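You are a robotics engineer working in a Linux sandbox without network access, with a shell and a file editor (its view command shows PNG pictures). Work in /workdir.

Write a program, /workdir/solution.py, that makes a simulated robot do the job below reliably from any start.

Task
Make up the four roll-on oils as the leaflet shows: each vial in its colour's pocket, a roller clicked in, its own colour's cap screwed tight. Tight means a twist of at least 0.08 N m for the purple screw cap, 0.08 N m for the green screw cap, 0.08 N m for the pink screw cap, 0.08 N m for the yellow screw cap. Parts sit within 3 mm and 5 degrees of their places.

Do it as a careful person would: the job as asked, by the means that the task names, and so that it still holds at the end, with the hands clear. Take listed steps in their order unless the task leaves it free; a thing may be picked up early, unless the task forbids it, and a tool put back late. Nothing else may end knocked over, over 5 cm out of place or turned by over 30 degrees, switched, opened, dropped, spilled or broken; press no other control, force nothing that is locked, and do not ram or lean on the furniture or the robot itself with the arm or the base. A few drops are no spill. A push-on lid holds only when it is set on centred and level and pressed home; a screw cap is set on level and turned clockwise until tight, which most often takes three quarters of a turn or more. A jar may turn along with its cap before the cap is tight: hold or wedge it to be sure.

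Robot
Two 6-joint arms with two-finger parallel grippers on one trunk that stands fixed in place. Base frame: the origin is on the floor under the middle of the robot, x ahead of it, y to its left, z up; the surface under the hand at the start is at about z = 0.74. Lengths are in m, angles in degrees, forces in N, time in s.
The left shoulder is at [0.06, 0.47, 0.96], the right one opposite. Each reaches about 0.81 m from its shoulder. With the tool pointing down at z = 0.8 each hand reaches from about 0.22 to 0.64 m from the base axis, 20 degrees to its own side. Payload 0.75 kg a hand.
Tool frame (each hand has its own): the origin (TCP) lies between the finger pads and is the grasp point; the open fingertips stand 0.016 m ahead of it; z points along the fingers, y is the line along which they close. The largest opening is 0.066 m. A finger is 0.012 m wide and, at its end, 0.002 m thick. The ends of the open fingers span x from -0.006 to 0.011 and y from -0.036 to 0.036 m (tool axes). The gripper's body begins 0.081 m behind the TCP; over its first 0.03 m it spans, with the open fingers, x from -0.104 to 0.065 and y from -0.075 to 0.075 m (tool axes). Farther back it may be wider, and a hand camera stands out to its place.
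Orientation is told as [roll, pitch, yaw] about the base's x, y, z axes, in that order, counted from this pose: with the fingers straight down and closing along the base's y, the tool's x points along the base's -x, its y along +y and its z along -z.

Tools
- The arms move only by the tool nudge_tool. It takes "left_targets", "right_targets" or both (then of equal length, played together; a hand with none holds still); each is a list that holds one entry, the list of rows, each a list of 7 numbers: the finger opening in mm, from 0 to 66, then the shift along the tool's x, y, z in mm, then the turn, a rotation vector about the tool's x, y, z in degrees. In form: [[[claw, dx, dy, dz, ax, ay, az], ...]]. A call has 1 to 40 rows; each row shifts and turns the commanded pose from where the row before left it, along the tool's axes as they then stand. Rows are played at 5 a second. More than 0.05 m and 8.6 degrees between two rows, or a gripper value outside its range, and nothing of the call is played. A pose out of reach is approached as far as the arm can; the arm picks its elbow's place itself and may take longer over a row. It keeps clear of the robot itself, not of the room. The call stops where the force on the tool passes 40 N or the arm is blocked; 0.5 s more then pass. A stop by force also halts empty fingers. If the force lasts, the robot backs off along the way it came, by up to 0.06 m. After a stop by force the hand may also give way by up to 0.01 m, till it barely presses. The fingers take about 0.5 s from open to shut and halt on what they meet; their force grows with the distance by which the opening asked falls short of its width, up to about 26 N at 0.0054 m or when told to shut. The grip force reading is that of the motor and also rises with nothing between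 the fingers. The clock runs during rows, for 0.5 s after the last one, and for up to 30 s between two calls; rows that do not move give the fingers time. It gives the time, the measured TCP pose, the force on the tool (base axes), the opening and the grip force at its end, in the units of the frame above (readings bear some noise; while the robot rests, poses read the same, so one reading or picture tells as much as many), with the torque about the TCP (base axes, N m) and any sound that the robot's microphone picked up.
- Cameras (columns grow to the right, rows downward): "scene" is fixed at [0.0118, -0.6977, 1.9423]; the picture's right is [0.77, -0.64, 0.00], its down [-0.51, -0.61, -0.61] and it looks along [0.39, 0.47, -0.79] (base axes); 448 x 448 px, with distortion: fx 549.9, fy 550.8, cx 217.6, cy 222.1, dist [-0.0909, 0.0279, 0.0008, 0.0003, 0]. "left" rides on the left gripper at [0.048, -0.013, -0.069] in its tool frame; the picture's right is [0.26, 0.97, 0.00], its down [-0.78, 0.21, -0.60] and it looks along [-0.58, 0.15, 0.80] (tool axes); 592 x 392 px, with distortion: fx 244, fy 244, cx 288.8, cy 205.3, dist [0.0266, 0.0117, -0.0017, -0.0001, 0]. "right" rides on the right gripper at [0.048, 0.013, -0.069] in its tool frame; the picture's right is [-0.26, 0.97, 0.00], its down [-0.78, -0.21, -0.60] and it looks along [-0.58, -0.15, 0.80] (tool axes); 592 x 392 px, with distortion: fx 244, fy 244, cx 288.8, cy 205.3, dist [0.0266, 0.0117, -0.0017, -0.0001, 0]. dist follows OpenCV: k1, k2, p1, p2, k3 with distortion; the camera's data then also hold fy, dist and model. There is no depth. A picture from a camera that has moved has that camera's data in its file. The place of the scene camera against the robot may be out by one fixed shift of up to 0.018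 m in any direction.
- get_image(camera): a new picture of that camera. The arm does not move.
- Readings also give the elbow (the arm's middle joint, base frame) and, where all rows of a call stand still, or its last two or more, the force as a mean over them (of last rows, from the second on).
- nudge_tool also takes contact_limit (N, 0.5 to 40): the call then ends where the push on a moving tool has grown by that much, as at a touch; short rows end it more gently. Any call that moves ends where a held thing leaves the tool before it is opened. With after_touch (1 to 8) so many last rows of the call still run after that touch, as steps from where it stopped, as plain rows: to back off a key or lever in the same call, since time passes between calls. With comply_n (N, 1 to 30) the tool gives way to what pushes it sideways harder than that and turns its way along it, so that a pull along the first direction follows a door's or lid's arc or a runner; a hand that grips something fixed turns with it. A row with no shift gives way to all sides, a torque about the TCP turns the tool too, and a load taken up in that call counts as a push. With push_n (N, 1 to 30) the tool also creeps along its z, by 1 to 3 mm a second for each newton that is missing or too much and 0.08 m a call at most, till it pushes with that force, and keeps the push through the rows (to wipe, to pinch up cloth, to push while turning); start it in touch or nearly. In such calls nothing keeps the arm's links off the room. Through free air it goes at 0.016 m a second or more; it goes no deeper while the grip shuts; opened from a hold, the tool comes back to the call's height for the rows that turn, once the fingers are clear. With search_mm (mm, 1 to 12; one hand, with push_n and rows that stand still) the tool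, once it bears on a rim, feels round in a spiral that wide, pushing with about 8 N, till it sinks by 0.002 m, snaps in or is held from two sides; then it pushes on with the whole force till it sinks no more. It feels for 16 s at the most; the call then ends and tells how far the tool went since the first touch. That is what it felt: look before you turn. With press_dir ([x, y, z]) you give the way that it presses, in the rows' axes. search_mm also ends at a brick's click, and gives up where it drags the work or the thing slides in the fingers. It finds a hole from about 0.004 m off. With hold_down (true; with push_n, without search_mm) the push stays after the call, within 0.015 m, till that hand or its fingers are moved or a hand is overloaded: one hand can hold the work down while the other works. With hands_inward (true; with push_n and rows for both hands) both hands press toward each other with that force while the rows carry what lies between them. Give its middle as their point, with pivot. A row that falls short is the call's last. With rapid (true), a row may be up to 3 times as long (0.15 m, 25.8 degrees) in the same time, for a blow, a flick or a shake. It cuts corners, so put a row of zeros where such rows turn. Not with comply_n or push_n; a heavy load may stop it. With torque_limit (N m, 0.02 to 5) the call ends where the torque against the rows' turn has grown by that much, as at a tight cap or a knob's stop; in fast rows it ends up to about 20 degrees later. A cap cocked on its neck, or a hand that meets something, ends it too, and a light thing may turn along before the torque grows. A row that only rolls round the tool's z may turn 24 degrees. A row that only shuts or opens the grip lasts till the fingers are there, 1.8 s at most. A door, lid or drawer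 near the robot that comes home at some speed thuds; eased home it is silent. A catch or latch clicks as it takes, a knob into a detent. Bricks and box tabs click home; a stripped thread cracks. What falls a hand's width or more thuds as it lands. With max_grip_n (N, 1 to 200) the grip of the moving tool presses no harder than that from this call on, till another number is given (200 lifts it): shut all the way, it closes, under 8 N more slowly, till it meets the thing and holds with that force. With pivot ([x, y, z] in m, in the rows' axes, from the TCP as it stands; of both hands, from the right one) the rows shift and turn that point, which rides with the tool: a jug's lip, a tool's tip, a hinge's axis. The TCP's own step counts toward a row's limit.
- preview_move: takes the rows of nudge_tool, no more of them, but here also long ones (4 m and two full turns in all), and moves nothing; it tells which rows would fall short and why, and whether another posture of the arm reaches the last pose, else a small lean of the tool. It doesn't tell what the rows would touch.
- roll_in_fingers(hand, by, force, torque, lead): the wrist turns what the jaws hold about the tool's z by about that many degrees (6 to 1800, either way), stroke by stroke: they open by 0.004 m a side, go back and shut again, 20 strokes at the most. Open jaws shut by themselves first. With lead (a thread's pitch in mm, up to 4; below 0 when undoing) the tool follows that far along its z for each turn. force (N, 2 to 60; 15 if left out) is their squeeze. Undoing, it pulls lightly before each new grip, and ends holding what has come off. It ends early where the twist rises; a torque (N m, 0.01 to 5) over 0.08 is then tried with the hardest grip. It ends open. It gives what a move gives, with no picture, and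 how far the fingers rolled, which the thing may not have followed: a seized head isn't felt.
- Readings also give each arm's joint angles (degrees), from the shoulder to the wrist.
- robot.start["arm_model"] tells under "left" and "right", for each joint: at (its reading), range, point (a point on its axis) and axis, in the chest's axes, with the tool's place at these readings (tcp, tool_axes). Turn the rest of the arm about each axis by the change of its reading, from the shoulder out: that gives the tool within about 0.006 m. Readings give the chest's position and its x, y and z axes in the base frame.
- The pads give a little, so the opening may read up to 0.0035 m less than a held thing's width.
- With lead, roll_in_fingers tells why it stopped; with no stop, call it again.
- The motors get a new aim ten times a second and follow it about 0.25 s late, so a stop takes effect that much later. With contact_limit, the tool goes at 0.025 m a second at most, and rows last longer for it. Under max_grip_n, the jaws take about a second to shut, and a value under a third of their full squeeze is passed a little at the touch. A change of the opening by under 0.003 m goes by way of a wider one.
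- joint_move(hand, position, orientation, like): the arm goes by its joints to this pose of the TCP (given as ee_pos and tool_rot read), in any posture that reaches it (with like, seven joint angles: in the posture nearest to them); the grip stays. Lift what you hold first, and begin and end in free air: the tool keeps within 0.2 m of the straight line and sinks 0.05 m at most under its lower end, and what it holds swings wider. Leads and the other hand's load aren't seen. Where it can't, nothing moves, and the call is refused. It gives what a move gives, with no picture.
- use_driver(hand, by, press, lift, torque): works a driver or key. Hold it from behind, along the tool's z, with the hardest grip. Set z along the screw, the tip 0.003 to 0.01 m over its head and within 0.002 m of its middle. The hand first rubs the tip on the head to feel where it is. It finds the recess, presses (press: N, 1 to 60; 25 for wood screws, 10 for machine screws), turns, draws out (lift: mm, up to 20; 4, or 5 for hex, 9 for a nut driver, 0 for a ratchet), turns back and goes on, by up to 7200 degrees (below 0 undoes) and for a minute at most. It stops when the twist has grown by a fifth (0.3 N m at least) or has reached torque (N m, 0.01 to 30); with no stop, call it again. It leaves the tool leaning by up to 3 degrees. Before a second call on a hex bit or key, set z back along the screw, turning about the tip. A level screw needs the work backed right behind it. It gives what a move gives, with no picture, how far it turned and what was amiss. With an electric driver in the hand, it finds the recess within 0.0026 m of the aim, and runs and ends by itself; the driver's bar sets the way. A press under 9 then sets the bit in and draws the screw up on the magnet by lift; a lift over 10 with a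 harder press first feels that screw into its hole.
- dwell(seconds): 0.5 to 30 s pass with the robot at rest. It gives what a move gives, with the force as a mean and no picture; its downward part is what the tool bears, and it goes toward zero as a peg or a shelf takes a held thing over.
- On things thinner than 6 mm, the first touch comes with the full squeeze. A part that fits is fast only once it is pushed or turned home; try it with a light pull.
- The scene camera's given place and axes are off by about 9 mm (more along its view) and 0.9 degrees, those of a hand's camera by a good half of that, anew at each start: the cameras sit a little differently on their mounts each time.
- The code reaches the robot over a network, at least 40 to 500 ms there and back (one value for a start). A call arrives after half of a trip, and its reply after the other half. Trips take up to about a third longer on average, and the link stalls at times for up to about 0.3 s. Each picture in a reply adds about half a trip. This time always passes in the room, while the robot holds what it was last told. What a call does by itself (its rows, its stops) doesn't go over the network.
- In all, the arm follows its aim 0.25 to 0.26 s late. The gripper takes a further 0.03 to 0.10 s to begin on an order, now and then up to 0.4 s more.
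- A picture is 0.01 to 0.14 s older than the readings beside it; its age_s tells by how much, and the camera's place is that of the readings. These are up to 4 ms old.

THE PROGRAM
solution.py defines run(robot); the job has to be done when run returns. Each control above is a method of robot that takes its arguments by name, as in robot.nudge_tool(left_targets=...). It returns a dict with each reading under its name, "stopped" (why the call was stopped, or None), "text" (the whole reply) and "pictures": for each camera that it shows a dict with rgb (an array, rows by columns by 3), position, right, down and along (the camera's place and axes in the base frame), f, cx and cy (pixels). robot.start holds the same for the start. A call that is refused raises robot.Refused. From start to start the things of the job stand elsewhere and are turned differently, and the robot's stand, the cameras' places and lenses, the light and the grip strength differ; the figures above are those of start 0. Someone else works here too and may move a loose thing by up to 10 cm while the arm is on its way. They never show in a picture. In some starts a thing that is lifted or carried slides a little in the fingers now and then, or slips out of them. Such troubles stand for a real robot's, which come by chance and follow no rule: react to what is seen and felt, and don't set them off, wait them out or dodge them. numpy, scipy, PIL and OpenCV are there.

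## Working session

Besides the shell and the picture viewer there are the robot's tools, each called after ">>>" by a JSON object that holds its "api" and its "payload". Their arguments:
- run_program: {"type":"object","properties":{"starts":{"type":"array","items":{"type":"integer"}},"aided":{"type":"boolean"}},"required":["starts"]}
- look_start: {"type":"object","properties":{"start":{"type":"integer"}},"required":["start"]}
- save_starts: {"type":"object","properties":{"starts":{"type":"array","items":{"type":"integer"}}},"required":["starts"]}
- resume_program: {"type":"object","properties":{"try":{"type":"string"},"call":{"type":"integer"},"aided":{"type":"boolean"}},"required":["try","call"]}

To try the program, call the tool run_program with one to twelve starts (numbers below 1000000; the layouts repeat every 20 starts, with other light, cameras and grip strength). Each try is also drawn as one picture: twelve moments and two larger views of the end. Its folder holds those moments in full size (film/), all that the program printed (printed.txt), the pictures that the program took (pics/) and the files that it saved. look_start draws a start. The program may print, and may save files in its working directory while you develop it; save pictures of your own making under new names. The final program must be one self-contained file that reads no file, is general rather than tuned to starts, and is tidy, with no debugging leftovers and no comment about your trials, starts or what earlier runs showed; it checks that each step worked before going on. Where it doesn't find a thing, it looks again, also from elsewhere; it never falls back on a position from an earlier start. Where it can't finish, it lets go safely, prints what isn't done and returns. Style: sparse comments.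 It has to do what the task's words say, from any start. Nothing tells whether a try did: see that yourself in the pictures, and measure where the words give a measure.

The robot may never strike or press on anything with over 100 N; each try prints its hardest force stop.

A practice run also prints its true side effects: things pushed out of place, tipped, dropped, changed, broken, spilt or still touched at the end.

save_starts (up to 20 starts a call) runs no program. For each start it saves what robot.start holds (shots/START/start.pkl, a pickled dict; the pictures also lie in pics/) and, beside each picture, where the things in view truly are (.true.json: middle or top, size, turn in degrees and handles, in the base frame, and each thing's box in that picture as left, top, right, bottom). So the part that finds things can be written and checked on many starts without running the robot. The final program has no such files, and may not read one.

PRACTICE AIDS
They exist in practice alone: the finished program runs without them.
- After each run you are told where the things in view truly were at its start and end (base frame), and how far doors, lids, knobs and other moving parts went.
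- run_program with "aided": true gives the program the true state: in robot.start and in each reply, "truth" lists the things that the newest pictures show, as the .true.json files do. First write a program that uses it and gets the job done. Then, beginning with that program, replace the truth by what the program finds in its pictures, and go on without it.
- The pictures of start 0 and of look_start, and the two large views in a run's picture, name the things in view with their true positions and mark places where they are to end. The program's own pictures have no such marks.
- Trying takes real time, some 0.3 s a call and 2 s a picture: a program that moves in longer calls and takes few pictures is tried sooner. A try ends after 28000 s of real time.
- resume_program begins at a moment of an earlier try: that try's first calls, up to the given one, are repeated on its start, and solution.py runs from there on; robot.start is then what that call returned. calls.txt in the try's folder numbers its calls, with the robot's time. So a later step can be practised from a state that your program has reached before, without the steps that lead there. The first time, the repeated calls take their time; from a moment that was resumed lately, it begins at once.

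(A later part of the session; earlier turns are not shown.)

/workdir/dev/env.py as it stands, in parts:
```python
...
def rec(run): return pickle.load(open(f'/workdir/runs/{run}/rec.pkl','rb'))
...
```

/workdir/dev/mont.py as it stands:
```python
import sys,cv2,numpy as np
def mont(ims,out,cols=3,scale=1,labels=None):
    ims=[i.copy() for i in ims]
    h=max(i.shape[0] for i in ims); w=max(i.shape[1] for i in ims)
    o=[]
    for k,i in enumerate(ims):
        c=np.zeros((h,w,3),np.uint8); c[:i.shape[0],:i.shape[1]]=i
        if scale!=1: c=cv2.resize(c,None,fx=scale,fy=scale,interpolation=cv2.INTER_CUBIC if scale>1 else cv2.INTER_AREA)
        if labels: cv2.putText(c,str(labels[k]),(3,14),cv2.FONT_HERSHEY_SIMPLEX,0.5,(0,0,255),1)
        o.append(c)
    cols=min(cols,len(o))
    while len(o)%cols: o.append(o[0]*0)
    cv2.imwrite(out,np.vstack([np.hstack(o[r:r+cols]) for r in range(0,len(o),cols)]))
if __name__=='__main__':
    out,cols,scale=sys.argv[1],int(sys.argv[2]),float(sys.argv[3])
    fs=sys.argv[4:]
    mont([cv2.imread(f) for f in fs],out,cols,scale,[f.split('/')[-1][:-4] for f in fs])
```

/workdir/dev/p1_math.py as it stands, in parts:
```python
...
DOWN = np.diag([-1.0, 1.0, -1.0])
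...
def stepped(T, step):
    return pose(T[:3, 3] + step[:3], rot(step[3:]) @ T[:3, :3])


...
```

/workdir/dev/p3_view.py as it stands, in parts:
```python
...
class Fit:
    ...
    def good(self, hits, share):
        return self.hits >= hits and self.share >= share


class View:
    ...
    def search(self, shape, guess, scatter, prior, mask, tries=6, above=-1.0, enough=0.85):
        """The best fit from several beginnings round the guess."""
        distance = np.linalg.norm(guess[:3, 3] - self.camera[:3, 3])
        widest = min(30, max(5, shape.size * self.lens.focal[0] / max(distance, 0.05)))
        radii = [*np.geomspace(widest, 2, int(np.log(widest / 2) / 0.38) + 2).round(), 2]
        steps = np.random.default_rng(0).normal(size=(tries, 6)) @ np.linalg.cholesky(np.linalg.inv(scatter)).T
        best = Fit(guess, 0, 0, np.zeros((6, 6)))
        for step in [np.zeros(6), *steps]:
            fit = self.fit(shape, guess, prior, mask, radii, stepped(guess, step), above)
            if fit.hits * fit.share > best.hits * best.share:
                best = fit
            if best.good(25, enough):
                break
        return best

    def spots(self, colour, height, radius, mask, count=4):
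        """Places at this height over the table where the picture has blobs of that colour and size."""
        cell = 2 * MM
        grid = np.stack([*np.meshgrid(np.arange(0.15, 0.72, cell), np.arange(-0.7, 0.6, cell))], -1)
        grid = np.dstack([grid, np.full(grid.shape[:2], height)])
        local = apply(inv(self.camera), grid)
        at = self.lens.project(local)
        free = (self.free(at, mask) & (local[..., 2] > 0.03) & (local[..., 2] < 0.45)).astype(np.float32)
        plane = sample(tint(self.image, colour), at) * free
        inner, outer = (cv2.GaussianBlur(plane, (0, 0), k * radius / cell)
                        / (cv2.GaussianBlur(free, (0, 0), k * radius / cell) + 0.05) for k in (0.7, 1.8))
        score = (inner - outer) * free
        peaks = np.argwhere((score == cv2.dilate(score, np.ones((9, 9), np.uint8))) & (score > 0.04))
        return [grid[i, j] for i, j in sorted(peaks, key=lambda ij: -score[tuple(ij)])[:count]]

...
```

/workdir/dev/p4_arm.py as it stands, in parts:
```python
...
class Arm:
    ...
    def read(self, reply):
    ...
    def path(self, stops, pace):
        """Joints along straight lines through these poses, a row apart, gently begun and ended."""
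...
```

```bash
cd /workdir && cat dev/tail.py dev/build.py dev/env.py dev/shapefit.py dev/mk.py; ls dev runs | head -120
```

```text
# ---- debugging tail
import pickle, traceback, os, time as _time
np.set_printoptions(precision=2, suppress=True, linewidth=200)
REC, NOTES, MARKS = [], [], []
def show(g): return np.r_[g[:3] / MM, g[3:] / DEG].round(2)
def show3(g): return np.r_[g[:1] / MM, g[1:] / DEG].round(2)
def note(*a, level=1):
    if level > 5: return
    NOTES.append('%s%4d %s' % ('.' if level > 1 else ' ', BASE + len(REC), ' '.join(('%.4g' % x) if isinstance(x, float) else str(x) for x in a)))
def mark(view, title, items, mask):
    o = np.clip(view.image[:, :, ::-1], 0, 255).astype(np.uint8).copy()
    if mask is not None: o[(mask > 0) & (cv2.erode(mask, np.ones((3, 3))) == 0)] = (255, 255, 0)
    o = cv2.resize(o, None, fx=2, fy=2, interpolation=cv2.INTER_CUBIC)
    for sh, T in items:
        for q in view.project(apply(T, sh.edges(apply(inv(T), view.camera[:3, 3]))[:, :3])):
            if abs(q).max() < 2000: cv2.circle(o, tuple(((q + .5) * 2 - .5).round().astype(int).tolist()), 1, (255, 0, 0), -1)
    MARKS.append(('m%04d_%d_%s.jpg' % (len(REC), len(MARKS), title.replace(' ', '_')), cv2.imencode('.jpg', o)[1].tobytes()))
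def truths(arm, near=0.045):
    p = apply(arm.pose, Z * 0.02)
    return ' '.join('%s%s/%d/%d' % (t['name'][:8], [int(round(c * 1000)) for c in t['centre']], t['yaw'], t['tilt']) for t in arm.reply.get('truth', []) if np.linalg.norm((t['centre'] - p)[:2]) < near * 0.5 and 'board' not in t['name'] and 'block' not in t['name'])
STATES = {}
BASE = 0
def checkpoint(job, name):
    import copy
    arm = lambda a: {k: (dict(v.__dict__) if k == 'chain' else {x: y for x, y in v.items() if x != 'pictures'} if k == 'reply' else v) for k, v in a.__dict__.items() if k != 'robot'}
    STATES[name] = copy.deepcopy((BASE + len(REC), {k: v for k, v in job.__dict__.items() if k not in ('robot', 'left', 'right')}, arm(job.left), arm(job.right)))
    return name, BASE + len(REC)
def restore(robot):
    global BASE
    import base64
    BASE, j, l, r = pickle.loads(base64.b64decode(STATE))
    job = Job.__new__(Job); job.__dict__.update(j); job.robot = robot
    for side, d in (('left', l), ('right', r)):
        a = Arm.__new__(Arm); a.__dict__.update(d); a.robot = robot
        a.chain = Chain.__new__(Chain); a.chain.__dict__.update(d['chain']); setattr(job, side, a)
    return job
class Recorder:
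    def __init__(s, robot): s._r = robot; s.start = robot.start; s.Refused = robot.Refused
    def __getattr__(s, name):
        f = getattr(s._r, name)
        def call(**kw):
            r = f(**kw); REC.append((name, kw, r)); return r
        return call
_run = run
def run(robot):
    t0 = _time.time()
    try:
        (globals().get('experiment') or _run)(Recorder(robot))
    except Exception:
        note(traceback.format_exc()); print(traceback.format_exc()[-200:])
    finally:
        note('cpu', _time.process_time(), 'wall', _time.time() - t0, 'pictures', sum(r[0] == 'get_image' for r in REC))
        open('notes.txt', 'w').write('\n'.join(NOTES) + '\n')
        pickle.dump((robot.start, REC), open('rec.pkl', 'wb'))
        pickle.dump(STATES, open('states.pkl', 'wb'))
        pickle.dump(MARKS, open('marks.pkl', 'wb'))
import sys,glob,re
src=''.join(open(f).read() for f in sorted(glob.glob('/workdir/dev/p[1-9]_*.py')))
if 'final' in sys.argv:
    src=''.join(l for l in src.splitlines(True) if not re.match(r'\s*(note|mark)\(',l))
else:
    src+=open('/workdir/dev/tail.py').read()
    for a in sys.argv[1:]:
        if ':' in a:
            import pickle,base64
            run,name=a.split(':'); st=pickle.load(open(f'/workdir/runs/{run}/states.pkl','rb'))[name]
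            src+='\nSTATE = %r\n'%base64.b64encode(pickle.dumps(st)); print('resume at call',st[0])
        else: src+=open(a).read()
compile(src,'solution.py','exec')
open('/workdir/solution.py','w').write(src); print(len(src.splitlines()),'lines')
import sys,pickle,json,glob,os
sys.path.insert(0,'/workdir/dev')
from tools import bgr,zoom,mont,pic
for f in sorted(glob.glob('/workdir/dev/p[1-9]_*.py')): exec(compile(open(f).read(),f,'exec'))
exec(open('/workdir/dev/tail.py').read())
def rec(run): return pickle.load(open(f'/workdir/runs/{run}/rec.pkl','rb'))
def truth(r,n): return [t for t in r.get('truth',[]) if n in t['name']]
from env import *
from scipy.spatial import cKDTree
import base64
def job_of(run,name):
    global STATE
    st=pickle.load(open(f'/workdir/runs/{run}/states.pkl','rb'))[name]
    import env
    env.STATE=base64.b64encode(pickle.dumps(st))
    return env.restore(None)
def view_of(job,R,i):
    """call number i (1-based) is a get_image"""
    n,kw,r=R[i-1]; arm=getattr(job,kw['camera'])
    k=i-2
    while k>=0 and R[k][0]=='get_image': k-=1
    arm.read(R[k][2])
    p=pic(r); j=arm.chain.solve(camera_pose(p)@inv(arm.given_mount),arm.joints)
    return View(arm,p,j,arm.opening)
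def draw(v,items,box,s=5,mask=None):
    x0,y0,x1,y1=[int(a) for a in box]; x0=max(x0,0); y0=max(y0,0)
    o=np.clip(v.image[:,:,::-1],0,255).astype(np.uint8).copy()
    if mask is not None: o[(mask > 0) & (cv2.erode(mask, np.ones((3, 3))) == 0)] = (255, 255, 0)
    o=cv2.resize(o[y0:y1,x0:x1],None,fx=s,fy=s,interpolation=cv2.INTER_CUBIC)
    for sh,T in items:
        for q in v.project(apply(T,sh.edges(apply(inv(T),v.camera[:3,3]))[:,:3])):
            cv2.circle(o,tuple(((q-[x0,y0]+.5)*s-.5).round().astype(int).tolist()),1,(255,0,0),-1)
    return o
def shapefit(V,p,D,prior_sd,iters=5):
    """D: list of [view, guess, pose, prior, mask, above]"""
    p0=p.copy(); n=len(p)
    for it in range(iters):
        E=[]
        for d in D:
            v,G,T,prior,mask,above=d; f=v.fit(V(p),G,prior,mask,(3,2,2),start=T,above=above); d[2]=T=f.pose
            cam=v.camera; model=V(p).edges(apply(inv(T),cam[:3,3])); model=model[apply(T,model[:,:3])[:,2]>above]; Tc=inv(cam)@T
            off,sl,found,seen=v.match(model,Tc,2,mask)
            at,slp=v.lens.slopes(apply(Tc,model[:,:3])); al=unit(np.einsum('nij,nj->ni',slp,model[:,3:6]@Tc[:3,:3].T)); nr=al[:,::-1]*[-1,1]
            nr*=np.sign(np.einsum('ni,nij,nj->n',nr,slp,sl))[:,None]
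            E.append(((at+off[:,None]*nr)[found],nr[found],cam))
        def res1(pp,i,st):
            v,G,T=D[i][:3]; e,nr,cam=E[i]; T=stepped(T,st*np.r_[[MM]*3,[DEG]*3])
            m=V(pp,.2).edges(apply(inv(T),cam[:3,3])); q=v.lens.project(apply(inv(cam)@T,m[:,:3]))
            j=cKDTree(q).query(e)[1]; return ((e-q[j])*nr).sum(1)
        H=np.diag(prior_sd**-2.)*0.25; g=H@(p0-p)
        for i in range(len(D)):
            r=res1(p,i,np.zeros(6)); w=1/(1+(r/.4)**2)
            J=np.stack([(res1(p+e[:n]*.1,i,e[n:]*.1)-res1(p-e[:n]*.1,i,-e[n:]*.1))/.2 for e in np.eye(n+6)],1)
            J=np.clip(J,-5,5)
            S=np.r_[[MM]*3,[DEG]*3]; P=D[i][3]*np.outer(S,S)*0.25
            h=J.T@(J*w[:,None]); h[n:,n:]+=P; b=-J.T@(w*r); b[n:]+=P@(gap(D[i][2],D[i][1])/S)
            k=np.linalg.solve(h[n:,n:],np.c_[h[n:,:n],b[n:]])
            H+=h[:n,:n]-h[:n,n:]@k[:,:n]; g+=b[:n]-h[:n,n:]@k[:,n]
        p=p+np.clip(np.linalg.solve(H,g),-.6,.6); print(p)
    return p
import sys,pickle,cv2,numpy as np,re,glob
sys.path.insert(0,'/workdir/dev')
from mont import mont
# mk.py run pattern cols scale [x0 y0 x1 y1]
ims=[];lab=[]
for run in sorted(glob.glob('/workdir/runs/'+sys.argv[1])):
    for n,b in pickle.load(open(run+'/marks.pkl','rb')):
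        if re.search(sys.argv[2],n):
            i=cv2.imdecode(np.frombuffer(b,np.uint8),1)
            if len(sys.argv)>5:
                x0,y0,x1,y1=[2*int(a) for a in sys.argv[5:9]]; i=i[y0:y1,x0:x1]
            ims.append(i); lab.append(run.split('start')[-1]+' '+n[:-4])
print(len(ims)); mont(ims[:36],'/workdir/my/a.png',int(sys.argv[3]),float(sys.argv[4]),lab)
dev:
a1.py
a2.py
a3.py
a4.py
a5.py
a6.py
a7.py
a8.py
a9.py
b1.py
b2.py
b3.py
b4.py
b5.py
b6.py
b7.py
b8.py
base.py
build.py
c1.py
c2.py
c3.py
c4.py
c5.py
d1.py
d2.py
d3.py
d4.py
d5.py
e1.py
e2.py
e3.py
e4.py
e5.py
env.py
f1.py
f2.py
f3.py
fit0.py
kin.py
mk.py
mont.py
off.py
old_p5.txt
p1_math.py
p2_shapes.py
p3_view.py
p4_arm.py
p5_job.py
replay.py
shapefit.py
tail.py
tools.py
x1.py
x2.py
x3.py
x4.py
x5.py
x6.py
x7.py
x8.py

runs:
002_start5
003_start5
004_start5
005_start8
006_start5
006_start8
007_start0
007_start10
007_start13
007_start15
007_start17
007_start3
007_start9
008_start13
009_start13
009_start3
010_start13
011_start13
012_start13
013_start13
014_start13
015_start13
016_start13
017_start13
018_start13
019_start13
020_start13
021_start13
022_start13
023_start0
023_start13
023_start3
023_start9
024_start13
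025_start13
026_start13
027_start13
027_start4
028_start13
028_start4
```

```bash
cd /workdir && awk '$1+0>=376' runs/028_start13/notes.txt | grep -v -e calibrate -e '^\.' -e haul -e 'round ' | cut -c1-210 | head -90
```

```text
  376   block False 61 62 [ 1.08 -0.84 -1.22  0.34 -0.44 -0.12]
  376   cap on 77 86 [-0.32  0.15 61.91 -0.28 -0.57] lavender[399, -44, 788]/-150/0 roller b[399, -44, 827]/-62/0 purple s[399, -44, 828]/-49/0
  386 grip 0.022 24.4 green sc[527, -309, 764]/-97/0
  388   held 40 41 [ 0.01 -0.1  -1.2   0.12 -0.31  0.06] 0.022 green sc[528, -309, 783]/-97/0
  390   held 37 47 [-0.04 -0.24 -0.19  0.05  3.43  0.04] 0.022 green sc[334, -102, 884]/-63/0
  390   block False 72 80 [ 1.09  1.94  0.28  0.22 -0.08 -0.34]
  390   neck 27 36 [ 0.14  0.77  0.13 -0.22  0.06 -0.29]
  390 over 0.045 [-20.57 -29.95  -0.58  -0.14   0.03  -0.26] green sc[334, -102, 884]/-63/0
  392   held 40 41 [ 0.11 -0.15 -1.23  0.24  0.36 -0.01] 0.022 mint oil[353, -72, 788]/-149/0 roller b[353, -72, 827]/-53/0 green sc[354, -70, 866]/-62/0
  392   block False 77 77 [-0.08  0.27  0.25  0.16 -0.   -0.04]
  392   neck 59 81 [-0.25  0.59  0.05 -0.13  0.19  0.05]
  392 over 0.028 [-0.05  1.72 -0.95 -0.21  0.01 -0.03] mint oil[353, -72, 788]/-149/0 roller b[353, -72, 827]/-53/0 green sc[354, -70, 866]/-62/0
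  394   held 40 42 [ 0.08 -0.21 -1.2   0.37  0.39 -0.13] 0.022 mint oil[353, -72, 788]/-149/0 roller b[353, -72, 827]/-53/0 green sc[353, -72, 856]/-62/0
  394   block False 68 72 [-0.37  0.3   0.1   0.1  -0.11 -0.  ]
  394   neck 63 82 [-0.22  0.59  0.06 -0.26  0.13  0.28]
  394 over 0.017 [-0.61 -0.69 -0.55 -0.19  0.23 -0.05] mint oil[353, -72, 788]/-149/0 roller b[353, -72, 827]/-53/0 green sc[353, -72, 856]/-62/0
  395 on [ 0.76  0.08 -4.84  0.12 -0.05 -0.02] [-0.5 -1.3 -0.3] mint oil[353, -72, 788]/-149/1 roller b[354, -71, 827]/-53/1 green sc[354, -71, 834]/-62/1
  400   block False 74 84 [-1.69 -0.04  0.96 -0.45  0.26  0.03]
  400   cap on 81 88 [ 0.1  -0.   67.58 -0.2  -0.21] mint oil[353, -72, 788]/-150/0 roller b[353, -72, 827]/-54/0 green sc[353, -72, 834]/-62/0
  418 stroke 280 [ 0.    0.    0.05 -0.02  0.06  0.02  0.01  0.01  0.06  0.01 -0.02  0.03  0.03  0.02  0.04  0.03] 0.0219 mint oil[353, -72, 791]/-152/1 roller b[353, -71, 830]/-56/1 green sc[353, -71, 835]/18/
  423   block False 73 73 [-0.03  0.57  0.21 -0.01 -0.19 -0.06]
  423   cap on 78 86 [ 0.1  -0.19 65.23  0.2   0.24] mint oil[353, -72, 788]/-151/0 roller b[353, -72, 827]/-55/0 green sc[353, -72, 832]/19/0
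  441 stroke 280 [ 0.    0.   -0.02  0.06  0.03  0.04  0.01  0.04  0.02  0.01  0.02  0.    0.02  0.02  0.04  0.01] 0.0214 mint oil[353, -71, 791]/-150/0 roller b[353, -72, 830]/-54/0 green sc[353, -72, 832]/99/
  446   block False 66 66 [ 0.63  0.04 -0.28 -0.1  -0.1   0.03]
  446   cap on 79 86 [ 0.22  0.18 62.47  0.33 -0.11] mint oil[353, -72, 788]/-149/0 roller b[353, -72, 827]/-53/0 green sc[353, -72, 829]/99/0
  472 stroke 160 [ 0.    0.    0.05 -0.    0.06  0.04  0.03  0.02  0.02  0.05  0.05  0.04 -0.03  0.02  0.03  0.05  0.02  0.03  0.03  0.05  0.12  0.15  0.18] 0.0217 mint oil[353, -72, 791]/-152/0 roller b[353, -
  476   block False 85 85 [ 1.05 -0.55 -0.95  0.41 -0.5  -0.09]
  476   cap on 78 86 [ 0.14  0.15 61.34 -0.46  0.27] mint oil[353, -72, 788]/-151/0 roller b[353, -72, 827]/-55/0 green sc[353, -72, 828]/-58/0
  486 grip 0.0214 24.8 pink scr[508, -464, 763]/-98/0
  488   held 42 44 [-0.1   0.07 -0.03 -0.21  1.59  0.25] 0.0214 pink scr[508, -464, 782]/-98/0
  490   held 45 48 [-0.58 -0.05  1.9  -1.7   7.26  0.59] 0.0215 pink scr[289, -126, 883]/-45/0
  490   block False 73 85 [-1.71 -3.03  0.34 -0.08  0.34 -1.25]
  490   block True 68 86 [ 6.55  4.68  0.32 -0.05  0.24  0.62]
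  490   block True 24 79 [10.   -0.85 -1.88 -0.43  0.31  2.74]
  490   block True 52 88 [-13.37 -13.51  -0.32   0.03   0.26  -2.89]
  490   neck 33 43 [ 0.37  1.05  0.17 -0.2   0.15 -0.03]
  490 over 0.045 [-18.45 -26.67  -0.74   0.14  -0.18   0.18] pink scr[289, -126, 883]/-45/0
  492   held 41 42 [-0.23  0.05  0.02 -0.16  1.66  0.42] 0.0215 rose oil[306, -99, 788]/-150/0 roller b[306, -99, 827]/-45/0 pink scr[307, -99, 866]/-45/1
  492   block False 84 84 [-0.68  1.1  -0.44  0.09  0.38  0.17]
  492   neck 61 80 [ 0.32  0.78  0.21 -0.38  0.17 -1.32]
  492 over 0.028 [-0.34 -0.6  -0.01 -0.14 -0.37 -0.08] rose oil[306, -99, 788]/-150/0 roller b[306, -99, 827]/-45/0 pink scr[307, -99, 866]/-45/1
  494   held 34 42 [ 1.29  0.85 -1.51 -1.76  1.29 -0.24] 0.0215 rose oil[306, -99, 788]/-150/0 roller b[306, -99, 827]/-45/0 pink scr[306, -98, 854]/-45/1
  494   block False 73 73 [-0.2  -0.26 -0.06 -0.01  0.17  0.02]
  494   neck 62 75 [ 0.31  0.75  0.22 -0.37  0.19 -1.16]
  494 over 0.017 [-1.72  0.12 -1.32 -0.23  0.11  0.02] rose oil[306, -99, 788]/-150/0 roller b[306, -99, 827]/-45/0 pink scr[306, -98, 854]/-45/1
  497 on [-0.18 -0.23 -3.79 -0.01 -0.1   0.1 ] [-1.1 -1.7  4.9] rose oil[307, -99, 788]/-149/1 roller b[307, -98, 827]/-45/1 pink scr[307, -98, 834]/-45/1
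  502   block False 50 51 [-1.19  0.69  0.26 -0.3   0.31 -0.26]
  502   cap on 81 87 [ 0.39  0.48 67.91 -0.37  0.55] rose oil[306, -99, 788]/-149/0 roller b[306, -99, 827]/-45/0 pink scr[306, -99, 834]/-45/0
  519 stroke 280 [ 0.    0.    0.03 -0.02  0.01  0.02  0.    0.03  0.04  0.06  0.02  0.06  0.04  0.   -0.01  0.03] 0.0214 rose oil[307, -99, 791]/-149/0 roller b[307, -98, 829]/-45/0 pink scr[307, -98, 834]/36/
  524   block False 52 68 [-5.07 -2.45 -0.28  0.01 -0.13  0.06]
  524   block True 21 78 [ -0.88  -0.83  -2.09   0.17  -0.53 -11.5 ]
  524   block True 50 98 [-11.24 -11.11  -0.09  -0.23   0.21 -10.97]
  524   block True 51 93 [  4.55 -17.02  -0.17  -0.24   0.21 -17.34]
  524   block True 28 118 [-16.38 -27.25  -0.98  -0.17   0.12  -7.91]
  524   block True 20 60 [-9.08 -1.15  0.98 -0.2   0.22 13.68]
  524   cap on 81 86 [ 5.47  3.29 65.7  -0.35  0.74] rose oil[307, -99, 788]/-149/0 roller b[307, -99, 827]/-45/0 pink scr[307, -99, 832]/36/0
  544 stroke 280 [ 0.    0.    0.01 -0.01 -0.    0.02  0.04  0.03  0.03  0.03  0.06 -0.    0.04  0.05  0.02  0.03] 0.0219 rose oil[307, -99, 791]/-151/0 roller b[307, -99, 829]/-46/0 pink scr[307, -99, 832]/117
  549   block False 51 67 [ 5.95  2.92 -0.07 -0.18  0.09  0.14]
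  549   block True 31 138 [-23.56  -4.63  -2.    -0.46   0.41  -6.36]
  549   block True 53 130 [-17.75  -2.35   0.16  -0.36  -0.13  -8.66]
  549   block True 53 85 [-7.81 -7.09 -0.06 -0.4   0.33 -5.63]
  549   block True 18 80 [-2.85 -0.78 -0.34  0.15 -0.19 -5.42]
  549   block True 49 87 [  7.18 -14.02  -0.89  -0.65   0.56 -13.73]
  549   cap on 79 86 [-0.79 -0.51 63.47 -0.29  0.74] rose oil[306, -99, 788]/-151/0 roller b[306, -99, 827]/-46/0 pink scr[306, -99, 829]/117/0
  565 stroke 164 [0.   0.   0.03 0.04 0.01 0.07 0.05 0.04 0.05 0.07 0.08 0.14 0.11 0.15 0.17 0.19] 0.0218 rose oil[307, -100, 790]/-152/1 roller b[307, -100, 829]/-47/1 pink scr[307, -100, 830]/-45/1
  569   block False 106 106 [ 0.58 -0.88  0.28  0.13 -0.32  0.06]
  569   cap on 81 86 [-0.21  0.2  61.85 -0.16  0.11] rose oil[306, -99, 788]/-151/0 roller b[306, -99, 827]/-46/0 pink scr[306, -99, 828]/-44/0
  582 grip 0.0219 25.3 yellow s[521, -361, 763]/-97/0
  584   held 38 41 [ 0.31 -0.02 -0.88 -0.02 -0.86 -0.13] 0.0219 yellow s[522, -361, 784]/-97/1
  586   held 38 41 [ 0.34 -0.08 -0.72  0.25 -0.2  -0.15] 0.0219 yellow s[242, -157, 883]/-50/0
  586   block False 41 41 [ 1.44 -2.66 -0.16 -0.07  0.09 -0.65]
  586   neck 22 32 [ 0.18  0.5   0.08 -0.06  0.   -0.04]
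  586 over 0.045 [-19.66 -29.6    0.17   0.36   0.02   0.15] yellow s[242, -157, 883]/-50/0
  588   held 45 51 [ 0.1  -0.12  2.1  -1.55  9.88  0.77] 0.0219 lemon oi[260, -127, 788]/-150/0 roller b[260, -127, 827]/-37/0 yellow s[261, -128, 865]/-50/0
  588   block False 77 78 [-1.27  0.88  0.05 -0.07  0.09  0.08]
  588   neck 58 78 [ 0.    0.14 -0.01 -0.21  0.26 -0.02]
  588 over 0.028 [ 0.69 -1.01 -1.4   0.18  0.08 -0.25] lemon oi[260, -127, 788]/-150/0 roller b[260, -127, 827]/-37/0 yellow s[261, -128, 865]/-50/0
  590   held 45 46 [-0.01 -0.22  1.03 -0.02  4.68  0.41] 0.0219 lemon oi[260, -127, 788]/-150/0 roller b[260, -127, 827]/-37/0 yellow s[260, -126, 854]/-50/0
  590   block False 72 72 [-0.08 -0.1   0.16 -0.1   0.03  0.01]
  590   neck 54 76 [ 0.09  0.09  0.02 -0.13  0.21 -0.36]
  590 over 0.017 [-0.17  1.18 -0.98  0.17  0.09 -0.04] lemon oi[260, -127, 788]/-150/0 roller b[260, -127, 827]/-37/0 yellow s[260, -126, 854]/-50/0
  594 on [ 0.15  0.56 -3.93  0.13 -0.06 -0.27] [-0.3 -0.6  2.7] lemon oi[260, -127, 788]/-149/1 roller b[260, -126, 827]/-37/1 yellow s[260, -126, 834]/-50/1
  599   block False 48 49 [-1.43  0.21 -0.13  0.03  0.34 -0.08]
  599   cap on 83 87 [ 0.57 -0.27 68.09 -0.4   0.34] lemon oi[260, -127, 788]/-149/0 roller b[260, -127, 827]/-37/0 yellow s[260, -127, 834]/-50/0
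  618 stroke 280 [ 0.    0.    0.03  0.01  0.04  0.03  0.04  0.    0.02  0.    0.04  0.03  0.02  0.    0.01 -0.01] 0.0221 lemon oi[260, -127, 791]/-152/0 roller b[259, -127, 829]/-40/0 yellow s[259, -127, 835]/
  623   block False 51 51 [-0.26 -0.01 -0.39  0.    0.1  -0.1 ]
  623   cap on 83 86 [ 0.55  0.07 65.54 -0.48  0.22] lemon oi[260, -127, 788]/-151/0 roller b[260, -127, 827]/-38/0 yellow s[260, -127, 832]/31/0
  642 stroke 280 [ 0.    0.   -0.    0.04  0.04  0.03  0.    0.    0.03  0.03  0.06  0.06  0.07 -0.01  0.02  0.09] 0.0216 lemon oi[260, -126, 791]/-150/0 roller b[260, -126, 830]/-37/0 yellow s[260, -126, 832]/
  647   block False 50 50 [-0.01  0.15 -0.18  0.05  0.13  0.09]
  647   cap on 79 86 [ 0.65  0.54 63.49 -0.41  0.21] lemon oi[260, -126, 788]/-149/0 roller b[260, -126, 827]/-37/0 yellow s[260, -126, 829]/112/0
```

```bash
cd /workdir && df -h . | tail -1; du -sh runs/028_start13 runs; ls -la runs/028_start13 | head -20; python3 - <<'E'
import sys; sys.path.insert(0,'dev')
from env import *
S,R=rec('028_start13')
n,kw,r=R[200]; print(n, [k for k in r]); print(len(r.get('truth',[])), r['truth'][0] if r.get('truth') else None); print({k:list(v) for k,v in r['pictures'].items()})
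print([t['name'] for t in r['truth']])
E
```

```text
/dev/vda        252G  2.9G   79G   4% /
156M	runs/028_start13
1.2G	runs
total 120576
drwxr-xr-x  4 agent agent     4096 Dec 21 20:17 .
drwxr-xr-x 42 agent agent     4096 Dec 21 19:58 ..
-rw-r--r--  1 agent agent    15259 Jan  1  1970 calls.txt
drwxr-xr-x  2 agent agent     4096 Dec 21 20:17 film
-rw-r--r--  1 agent agent  1272417 Jan  1  1970 film.png
-rw-r--r--  1 agent agent 28696644 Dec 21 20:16 marks.pkl
-rw-r--r--  1 agent agent    82655 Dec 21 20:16 notes.txt
drwxr-xr-x  2 agent agent    12288 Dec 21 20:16 pics
-rw-r--r--  1 agent agent        0 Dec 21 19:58 printed.txt
-rw-r--r--  1 agent agent 93259931 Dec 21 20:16 rec.pkl
-rw-r--r--  1 agent agent    61408 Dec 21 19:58 solution.py
-rw-r--r--  1 agent agent    34481 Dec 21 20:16 states.pkl
get_image ['stopped', 'text', 'taken', 'truth', 'pictures']
16 {'name': 'slate filling block', 'centre': [0.326, -0.079, 0.754], 'size': [0.224, 0.072, 0.028], 'yaw': -149.0, 'tilt': 0, 'foot_top_z': [0.74, 0.768]}
{'right': ['position', 'right', 'down', 'along', 'f', 'cx', 'cy', 'fy', 'dist', 'model', 'age_s', 'rgb']}
['slate filling block', 'lavender oil vial', 'mint oil vial', 'rose oil vial', 'lemon oil vial', 'roller ball', 'purple screw cap', 'roller ball', 'green screw cap', 'roller ball', 'pink screw cap', 'roller ball', 'yellow screw cap', 'roller board', 'oil bottle board', 'roll-on set leaflet']
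```

```bash
cd /workdir && python3 dev/mk.py 028_start13 'm0(163|291|524|549|490|586)_.*block' 3 0.55
```

```text
6
```

View /workdir/my/a.png

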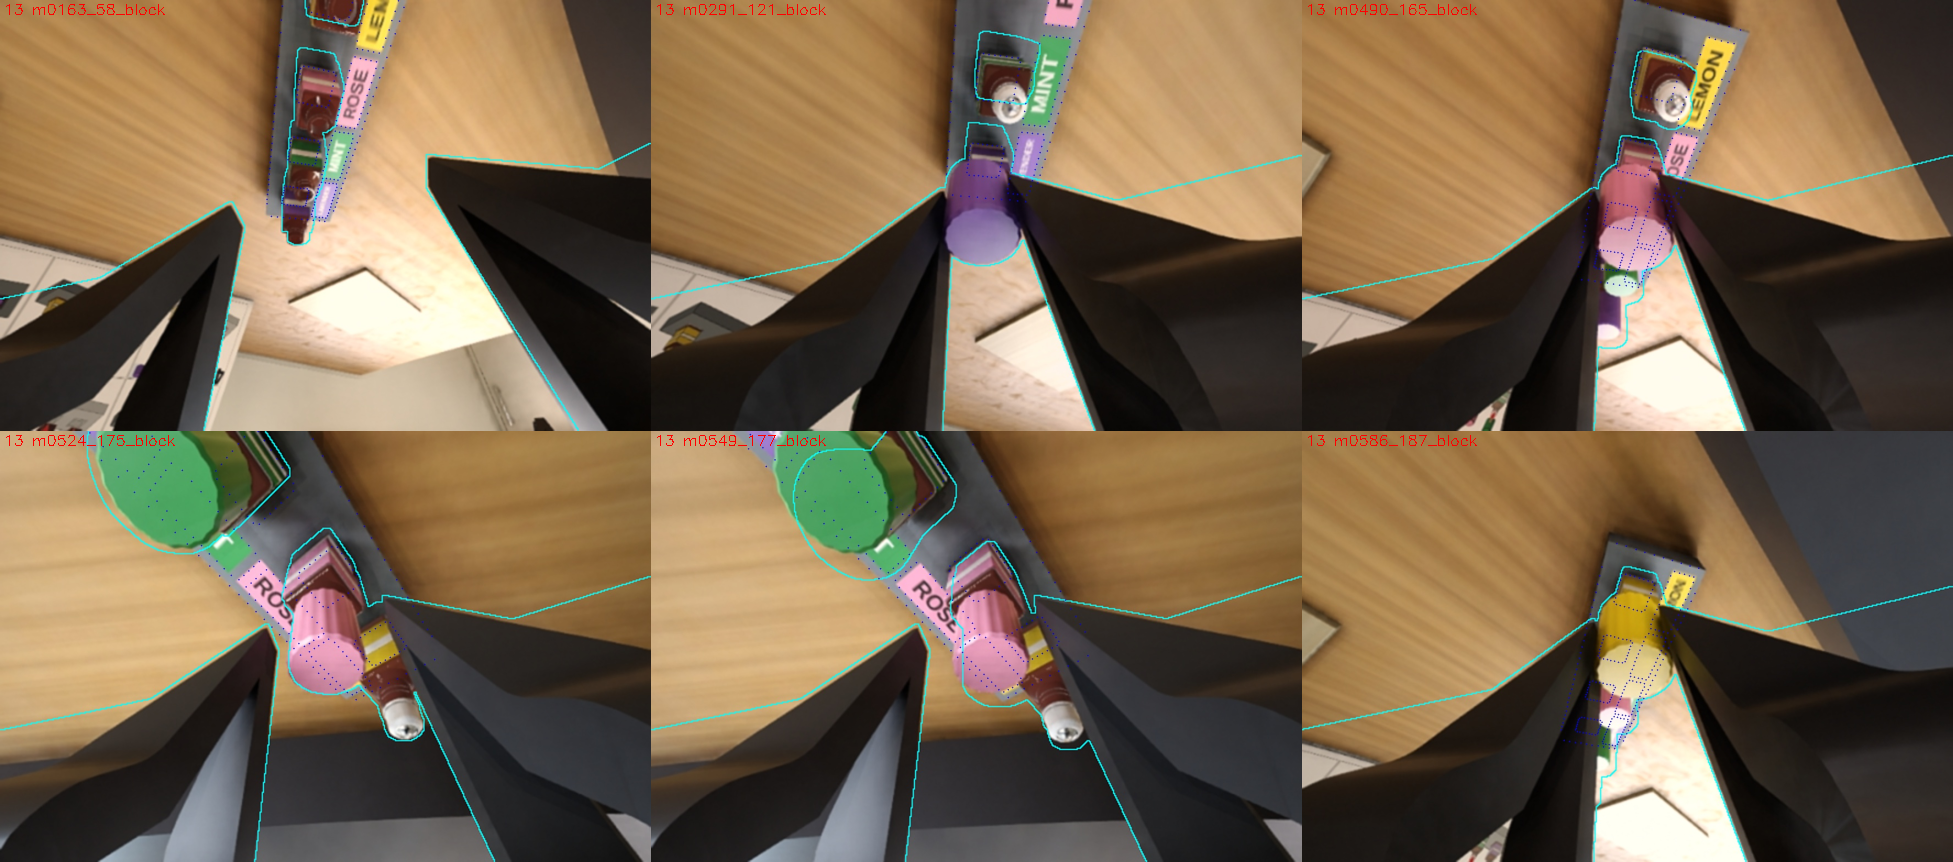

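```bash
cd /workdir && python3 - <<'E'
import re
s=open('dev/p3_view.py').read()
old=s[s.index("        best = Fit(guess, 0, 0, np.zeros((6, 6)))\n        for step in [np.zeros(6), *steps]:"):s.index("    def spots(")]
new='''        best = self.fit(shape, guess, prior, mask, (4, 3, 2, 2), above=above)
        margin = 1.15
        for step in [np.zeros(6), *steps]:
            if best.good(25, enough):
                break
            fit = self.fit(shape, guess, prior, mask, radii, stepped(guess, step), above)
            if fit.hits * fit.share > best.hits * best.share * margin:
                best, margin = fit, 1
        return best

'''
s=s.replace(old,new); open('dev/p3_view.py','w').write(s)
E
cat > dev/jumps.py <<'E'
"""Lists what moved while no hand held it, and how held things sit in the hand."""
from env import *
import sys
def key(ts):
    out={}; k=0
    for t in ts:
        n=t['name']
        if n=='roller ball': n='roller%d'%k; k+=1
        out[n]=t
    return out if k in (0,4) else {n:t for n,t in out.items() if not n.startswith('roller') or 'board' in n}
for run in sorted(glob.glob('/workdir/runs/'+sys.argv[1])):
    if not os.path.exists(run+'/rec.pkl'): continue
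    S,R=rec(os.path.basename(run)); print('==',os.path.basename(run),len(R))
    last=key(S['truth']); hands={s:(np.array(S[s+'_ee_pos']),None,0.066) for s in ('left','right')}; rel={}
    for i,(n,kw,r) in enumerate(R,1):
        before=dict(hands)
        for s in hands:
            if s+'_ee_pos' in r: hands[s]=(np.array(r[s+'_ee_pos']),Rotation.from_euler('xyz',r[s+'_tool_rot'],degrees=True).as_matrix()@DOWN,r[s+'_opening'])
        if r.get('heard') and 'snap' not in str(r['heard']): print(' ',i,'heard',r['heard'])
        if r.get('stopped'): print(' ',i,'stopped',r['stopped'])
        for name,t in key(r.get('truth',[])).items():
            if name in last:
                a,b=np.array(last[name]['centre']),np.array(t['centre'])
                near=[s for s in hands if np.linalg.norm(hands[s][0]-b)<0.03 and hands[s][2]<0.026]
                was=[s for s in hands if np.linalg.norm(before[s][0]-a)<0.03 and before[s][2]<0.026]
                if not near and (np.linalg.norm(a-b)>0.005 or abs(t['tilt']-last[name]['tilt'])>5) and not ('block' in name and hands['right'][2]<0.005):
                    print(' ',i,n,name,(a*1000).round().astype(int),'->',(b*1000).round().astype(int),'yaw',last[name]['yaw'],t['yaw'],'tilt',t['tilt'],'held' if was else '', 'hand dist',[int(1000*np.linalg.norm(h[0]-a)) for h in before.values()],[int(1000*np.linalg.norm(h[0]-a)) for h in hands.values()])
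                if near and was and hands[near[0]][1] is not None and before[near[0]][1] is not None:
                    s=near[0]; d=(b-hands[s][0])@hands[s][1]-(a-before[s][0])@before[s][1]
                    if np.linalg.norm(b-a)<0.04 and np.linalg.norm(d)>0.003 or abs(t['tilt']-last[name]['tilt'])>3: print(' ',i,'in hand',name,(d*1000).round(1),'tilt',last[name]['tilt'],t['tilt'])
            last[name]=t
E
python3 dev/build.py && cd dev && python3 jumps.py '028*' | head -30
```

```text
1318 lines
== 028_start13 672
== 028_start4 848
  205 in hand rose oil vial [-0.3 -0.2 -0.7] tilt 0 5
  210 in hand rose oil vial [-0.3  0.4 -1.5] tilt 7 0
  235 in hand rose oil vial [ 0.  -0.9 -1.3] tilt 0 6
  239 in hand rose oil vial [-0.2  0.8 -1.4] tilt 7 1
  265 in hand rose oil vial [ 0.2 -0.2 -0.1] tilt 1 7
  269 in hand rose oil vial [-0.2 -0.1 -0.6] tilt 7 1
  297 in hand rose oil vial [-0.3  0.4  0.2] tilt 0 7
  302 in hand rose oil vial [-0.2  0.9 -1.2] tilt 7 1
  524 nudge_tool purple screw cap [384 -34 834] -> [383 -33 829] yaw 132.0 133.0 tilt 0 held hand dist [379, 13] [379, 14]
```

>>> {"api": "run_program", "payload": {"starts": [20,21,22,23,25,26,27,28,29,30], "aided": true}}

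```text
start 20: the simulator could not run this start; take another

start 21: the simulator could not run this start; take another

start 22: the simulator could not run this start; take another

start 23: the simulator could not run this start; take another

start 25: the simulator could not run this start; take another

start 26: the simulator could not run this start; take another

start 27: the simulator could not run this start; take another

start 28: the simulator could not run this start; take another

start 29: the simulator could not run this start; take another

start 30: the simulator could not run this start; take another
```

```bash
cd /workdir && ls -la runs | tail -15; ls runs/029* 2>/dev/null | head -30; free -m; nproc; ps aux --sort=-rss | head -8 | cut -c1-200; dmesg 2>/dev/null | tail -5
```

```text
drwxr-xr-x  4 agent agent 4096 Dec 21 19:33 026_start13
drwxr-xr-x  4 agent agent 4096 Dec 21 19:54 027_start13
drwxr-xr-x  4 agent agent 4096 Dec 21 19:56 027_start4
drwxr-xr-x  4 agent agent 4096 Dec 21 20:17 028_start13
drwxr-xr-x  4 agent agent 4096 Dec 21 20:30 028_start4
drwxr-xr-x  4 agent agent 4096 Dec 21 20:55 029_start20
drwxr-xr-x  4 agent agent 4096 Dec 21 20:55 029_start21
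drwxr-xr-x  4 agent agent 4096 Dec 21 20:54 029_start22
drwxr-xr-x  4 agent agent 4096 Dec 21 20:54 029_start23
drwxr-xr-x  4 agent agent 4096 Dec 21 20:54 029_start25
drwxr-xr-x  4 agent agent 4096 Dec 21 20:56 029_start26
drwxr-xr-x  4 agent agent 4096 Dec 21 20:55 029_start27
drwxr-xr-x  4 agent agent 4096 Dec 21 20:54 029_start28
drwxr-xr-x  4 agent agent 4096 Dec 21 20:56 029_start29
drwxr-xr-x  4 agent agent 4096 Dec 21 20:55 029_start30
runs/029_start20:
pics
printed.txt
solution.py

runs/029_start21:
pics
printed.txt
solution.py

runs/029_start22:
pics
printed.txt
solution.py

runs/029_start23:
pics
printed.txt
solution.py

runs/029_start25:
pics
printed.txt
solution.py

runs/029_start26:
pics
printed.txt
solution.py

               total        used        free      shared  buff/cache   available
Mem:            3991         350        3602          13         262        3641
Swap:              0           0           0
2
USER       PID %CPU %MEM    VSZ   RSS TTY      STAT START   TIME COMMAND
root         1  0.4  0.3  68872 14424 ?        S<Ll 17:12   1:02 /process_api --firecracker-init --addr 0.0.0.0:2024 --max-ws-buffer-size 32768 --block-local-connections --log-vsock-port 5002 --contro
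agent      445  0.0  0.1   6052  5024 ?        Ss   17:12   0:00 bash /dev/fd/3
agent     5064  0.0  0.1   7112  4212 ?        R    21:04   0:00 ps aux --sort=-rss
agent     5066  0.0  0.0   7696  3296 ?        S    21:04   0:00 cut -c1-200
agent     5055  0.0  0.0   6052  3292 ?        S    21:04   0:00 bash /dev/fd/3
agent     5065  0.0  0.0   7696  3208 ?        S    21:04   0:00 head -8
```

```bash
cd /workdir && for d in runs/029*; do echo $d $(ls $d/pics | wc -l) $(ls $d/pics | tail -1) $(stat -c %y $d/pics | cut -c12-19) "$(head -c 200 $d/printed.txt)"; done; ls -la --time-style=full-iso runs/029_start20 runs/029_start20/pics | head -12
```

```text
runs/029_start20 82 167_left.png 21:02:04 
runs/029_start21 90 173_left.png 21:01:48 
runs/029_start22 100 194_left.png 21:02:04 
runs/029_start23 102 197_right.png 21:01:47 
runs/029_start25 108 197_right.png 21:01:50 
runs/029_start26 68 142_left.png 21:01:22 
runs/029_start27 88 181_left.png 21:02:04 
runs/029_start28 104 209_right.png 21:02:04 
runs/029_start29 72 149_left.png 21:02:07 the yellow vial has not gone into its pocket
runs/029_start30 88 165_left.png 21:02:01 
runs/029_start20:
total 88
drwxr-xr-x  4 agent agent  4096 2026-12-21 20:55:33.597347563 +0000 .
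drwxr-xr-x 52 agent agent  4096 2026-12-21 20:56:25.229425171 +0000 ..
drwxr-xr-x  2 agent agent 12288 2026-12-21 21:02:06.101594766 +0000 .link
drwxr-xr-x  2 agent agent  4096 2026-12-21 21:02:04.350970324 +0000 pics
-rw-r--r--  1 agent agent     0 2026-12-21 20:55:33.561347560 +0000 printed.txt
-rw-r--r--  1 agent agent 61478 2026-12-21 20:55:32.960444716 +0000 solution.py

runs/029_start20/pics:
total 11672
drwxr-xr-x 2 agent agent   4096 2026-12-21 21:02:04.350970324 +0000 .
```

```bash
cd /workdir && python3 - <<'E'
import sys; sys.path.insert(0,'dev')
from env import *
S,R=rec('028_start13')
for i,(n,kw,r) in enumerate(R,1):
    if n=='get_image':
        p=r['pictures'][kw['camera']]; f=glob.glob('runs/028_start13/pics/%03d_*.png'%i); print(i,f,(cv2.imread(f[0])[:,:,::-1]==p['rgb']).all() if f else None)
        if i>20: break
print([ (n,list(r['pictures'])) for n,kw,r in R[:8]])
E
cat dev/tools.py | head -20; rm -rf runs/029*; rm -f runs/00[2-9]*/rec.pkl runs/01*/rec.pkl
```

```text
5 [] None
7 [] None
12 [] None
14 [] None
17 ['runs/028_start13/pics/017_right.png'] False
19 [] None
38 [] None
[('joint_move', []), ('nudge_tool', []), ('nudge_tool', []), ('nudge_tool', []), ('get_image', ['left']), ('nudge_tool', []), ('get_image', ['left']), ('joint_move', [])]
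import numpy as np, cv2, pickle, json, sys
from scipy.spatial.transform import Rotation as Rot
sys.path.insert(0,'/workdir/dev')
from mont import mont
np.set_printoptions(precision=4, suppress=True, linewidth=200)
def camK(p): return np.array([[p['f'],0,p['cx']],[0,p.get('fy',p['f']),p['cy']],[0,0,1.]])
def camR(p):
    R=np.stack([p['right'],p['down'],p['along']],1); u,s,v=np.linalg.svd(R); return u@v
def proj(p,X,R=None,t=None):
    R=camR(p) if R is None else R; t=np.array(p['position']) if t is None else t
    Xc=(np.asarray(X,float).reshape(-1,3)-t)@R
    return cv2.projectPoints(Xc,np.zeros(3),np.zeros(3),camK(p),np.array(p['dist'],float))[0][:,0]
def bgr(p): return np.ascontiguousarray(p['rgb'][:,:,::-1])
def zoom(im,x0,y0,x1,y1,s,grid=10):
    c=cv2.resize(im[y0:y1,x0:x1],None,fx=s,fy=s,interpolation=cv2.INTER_CUBIC)
    if grid:
        for x in range((x0//grid+1)*grid,x1,grid):
            X=int((x-x0+.5)*s); cv2.line(c,(X,0),(X,5),(255,0,0)); 
            if x%(2*grid)==0: cv2.putText(c,str(x),(X-10,16),0,0.35,(255,0,0))
        for y in range((y0//grid+1)*grid,y1,grid):
```

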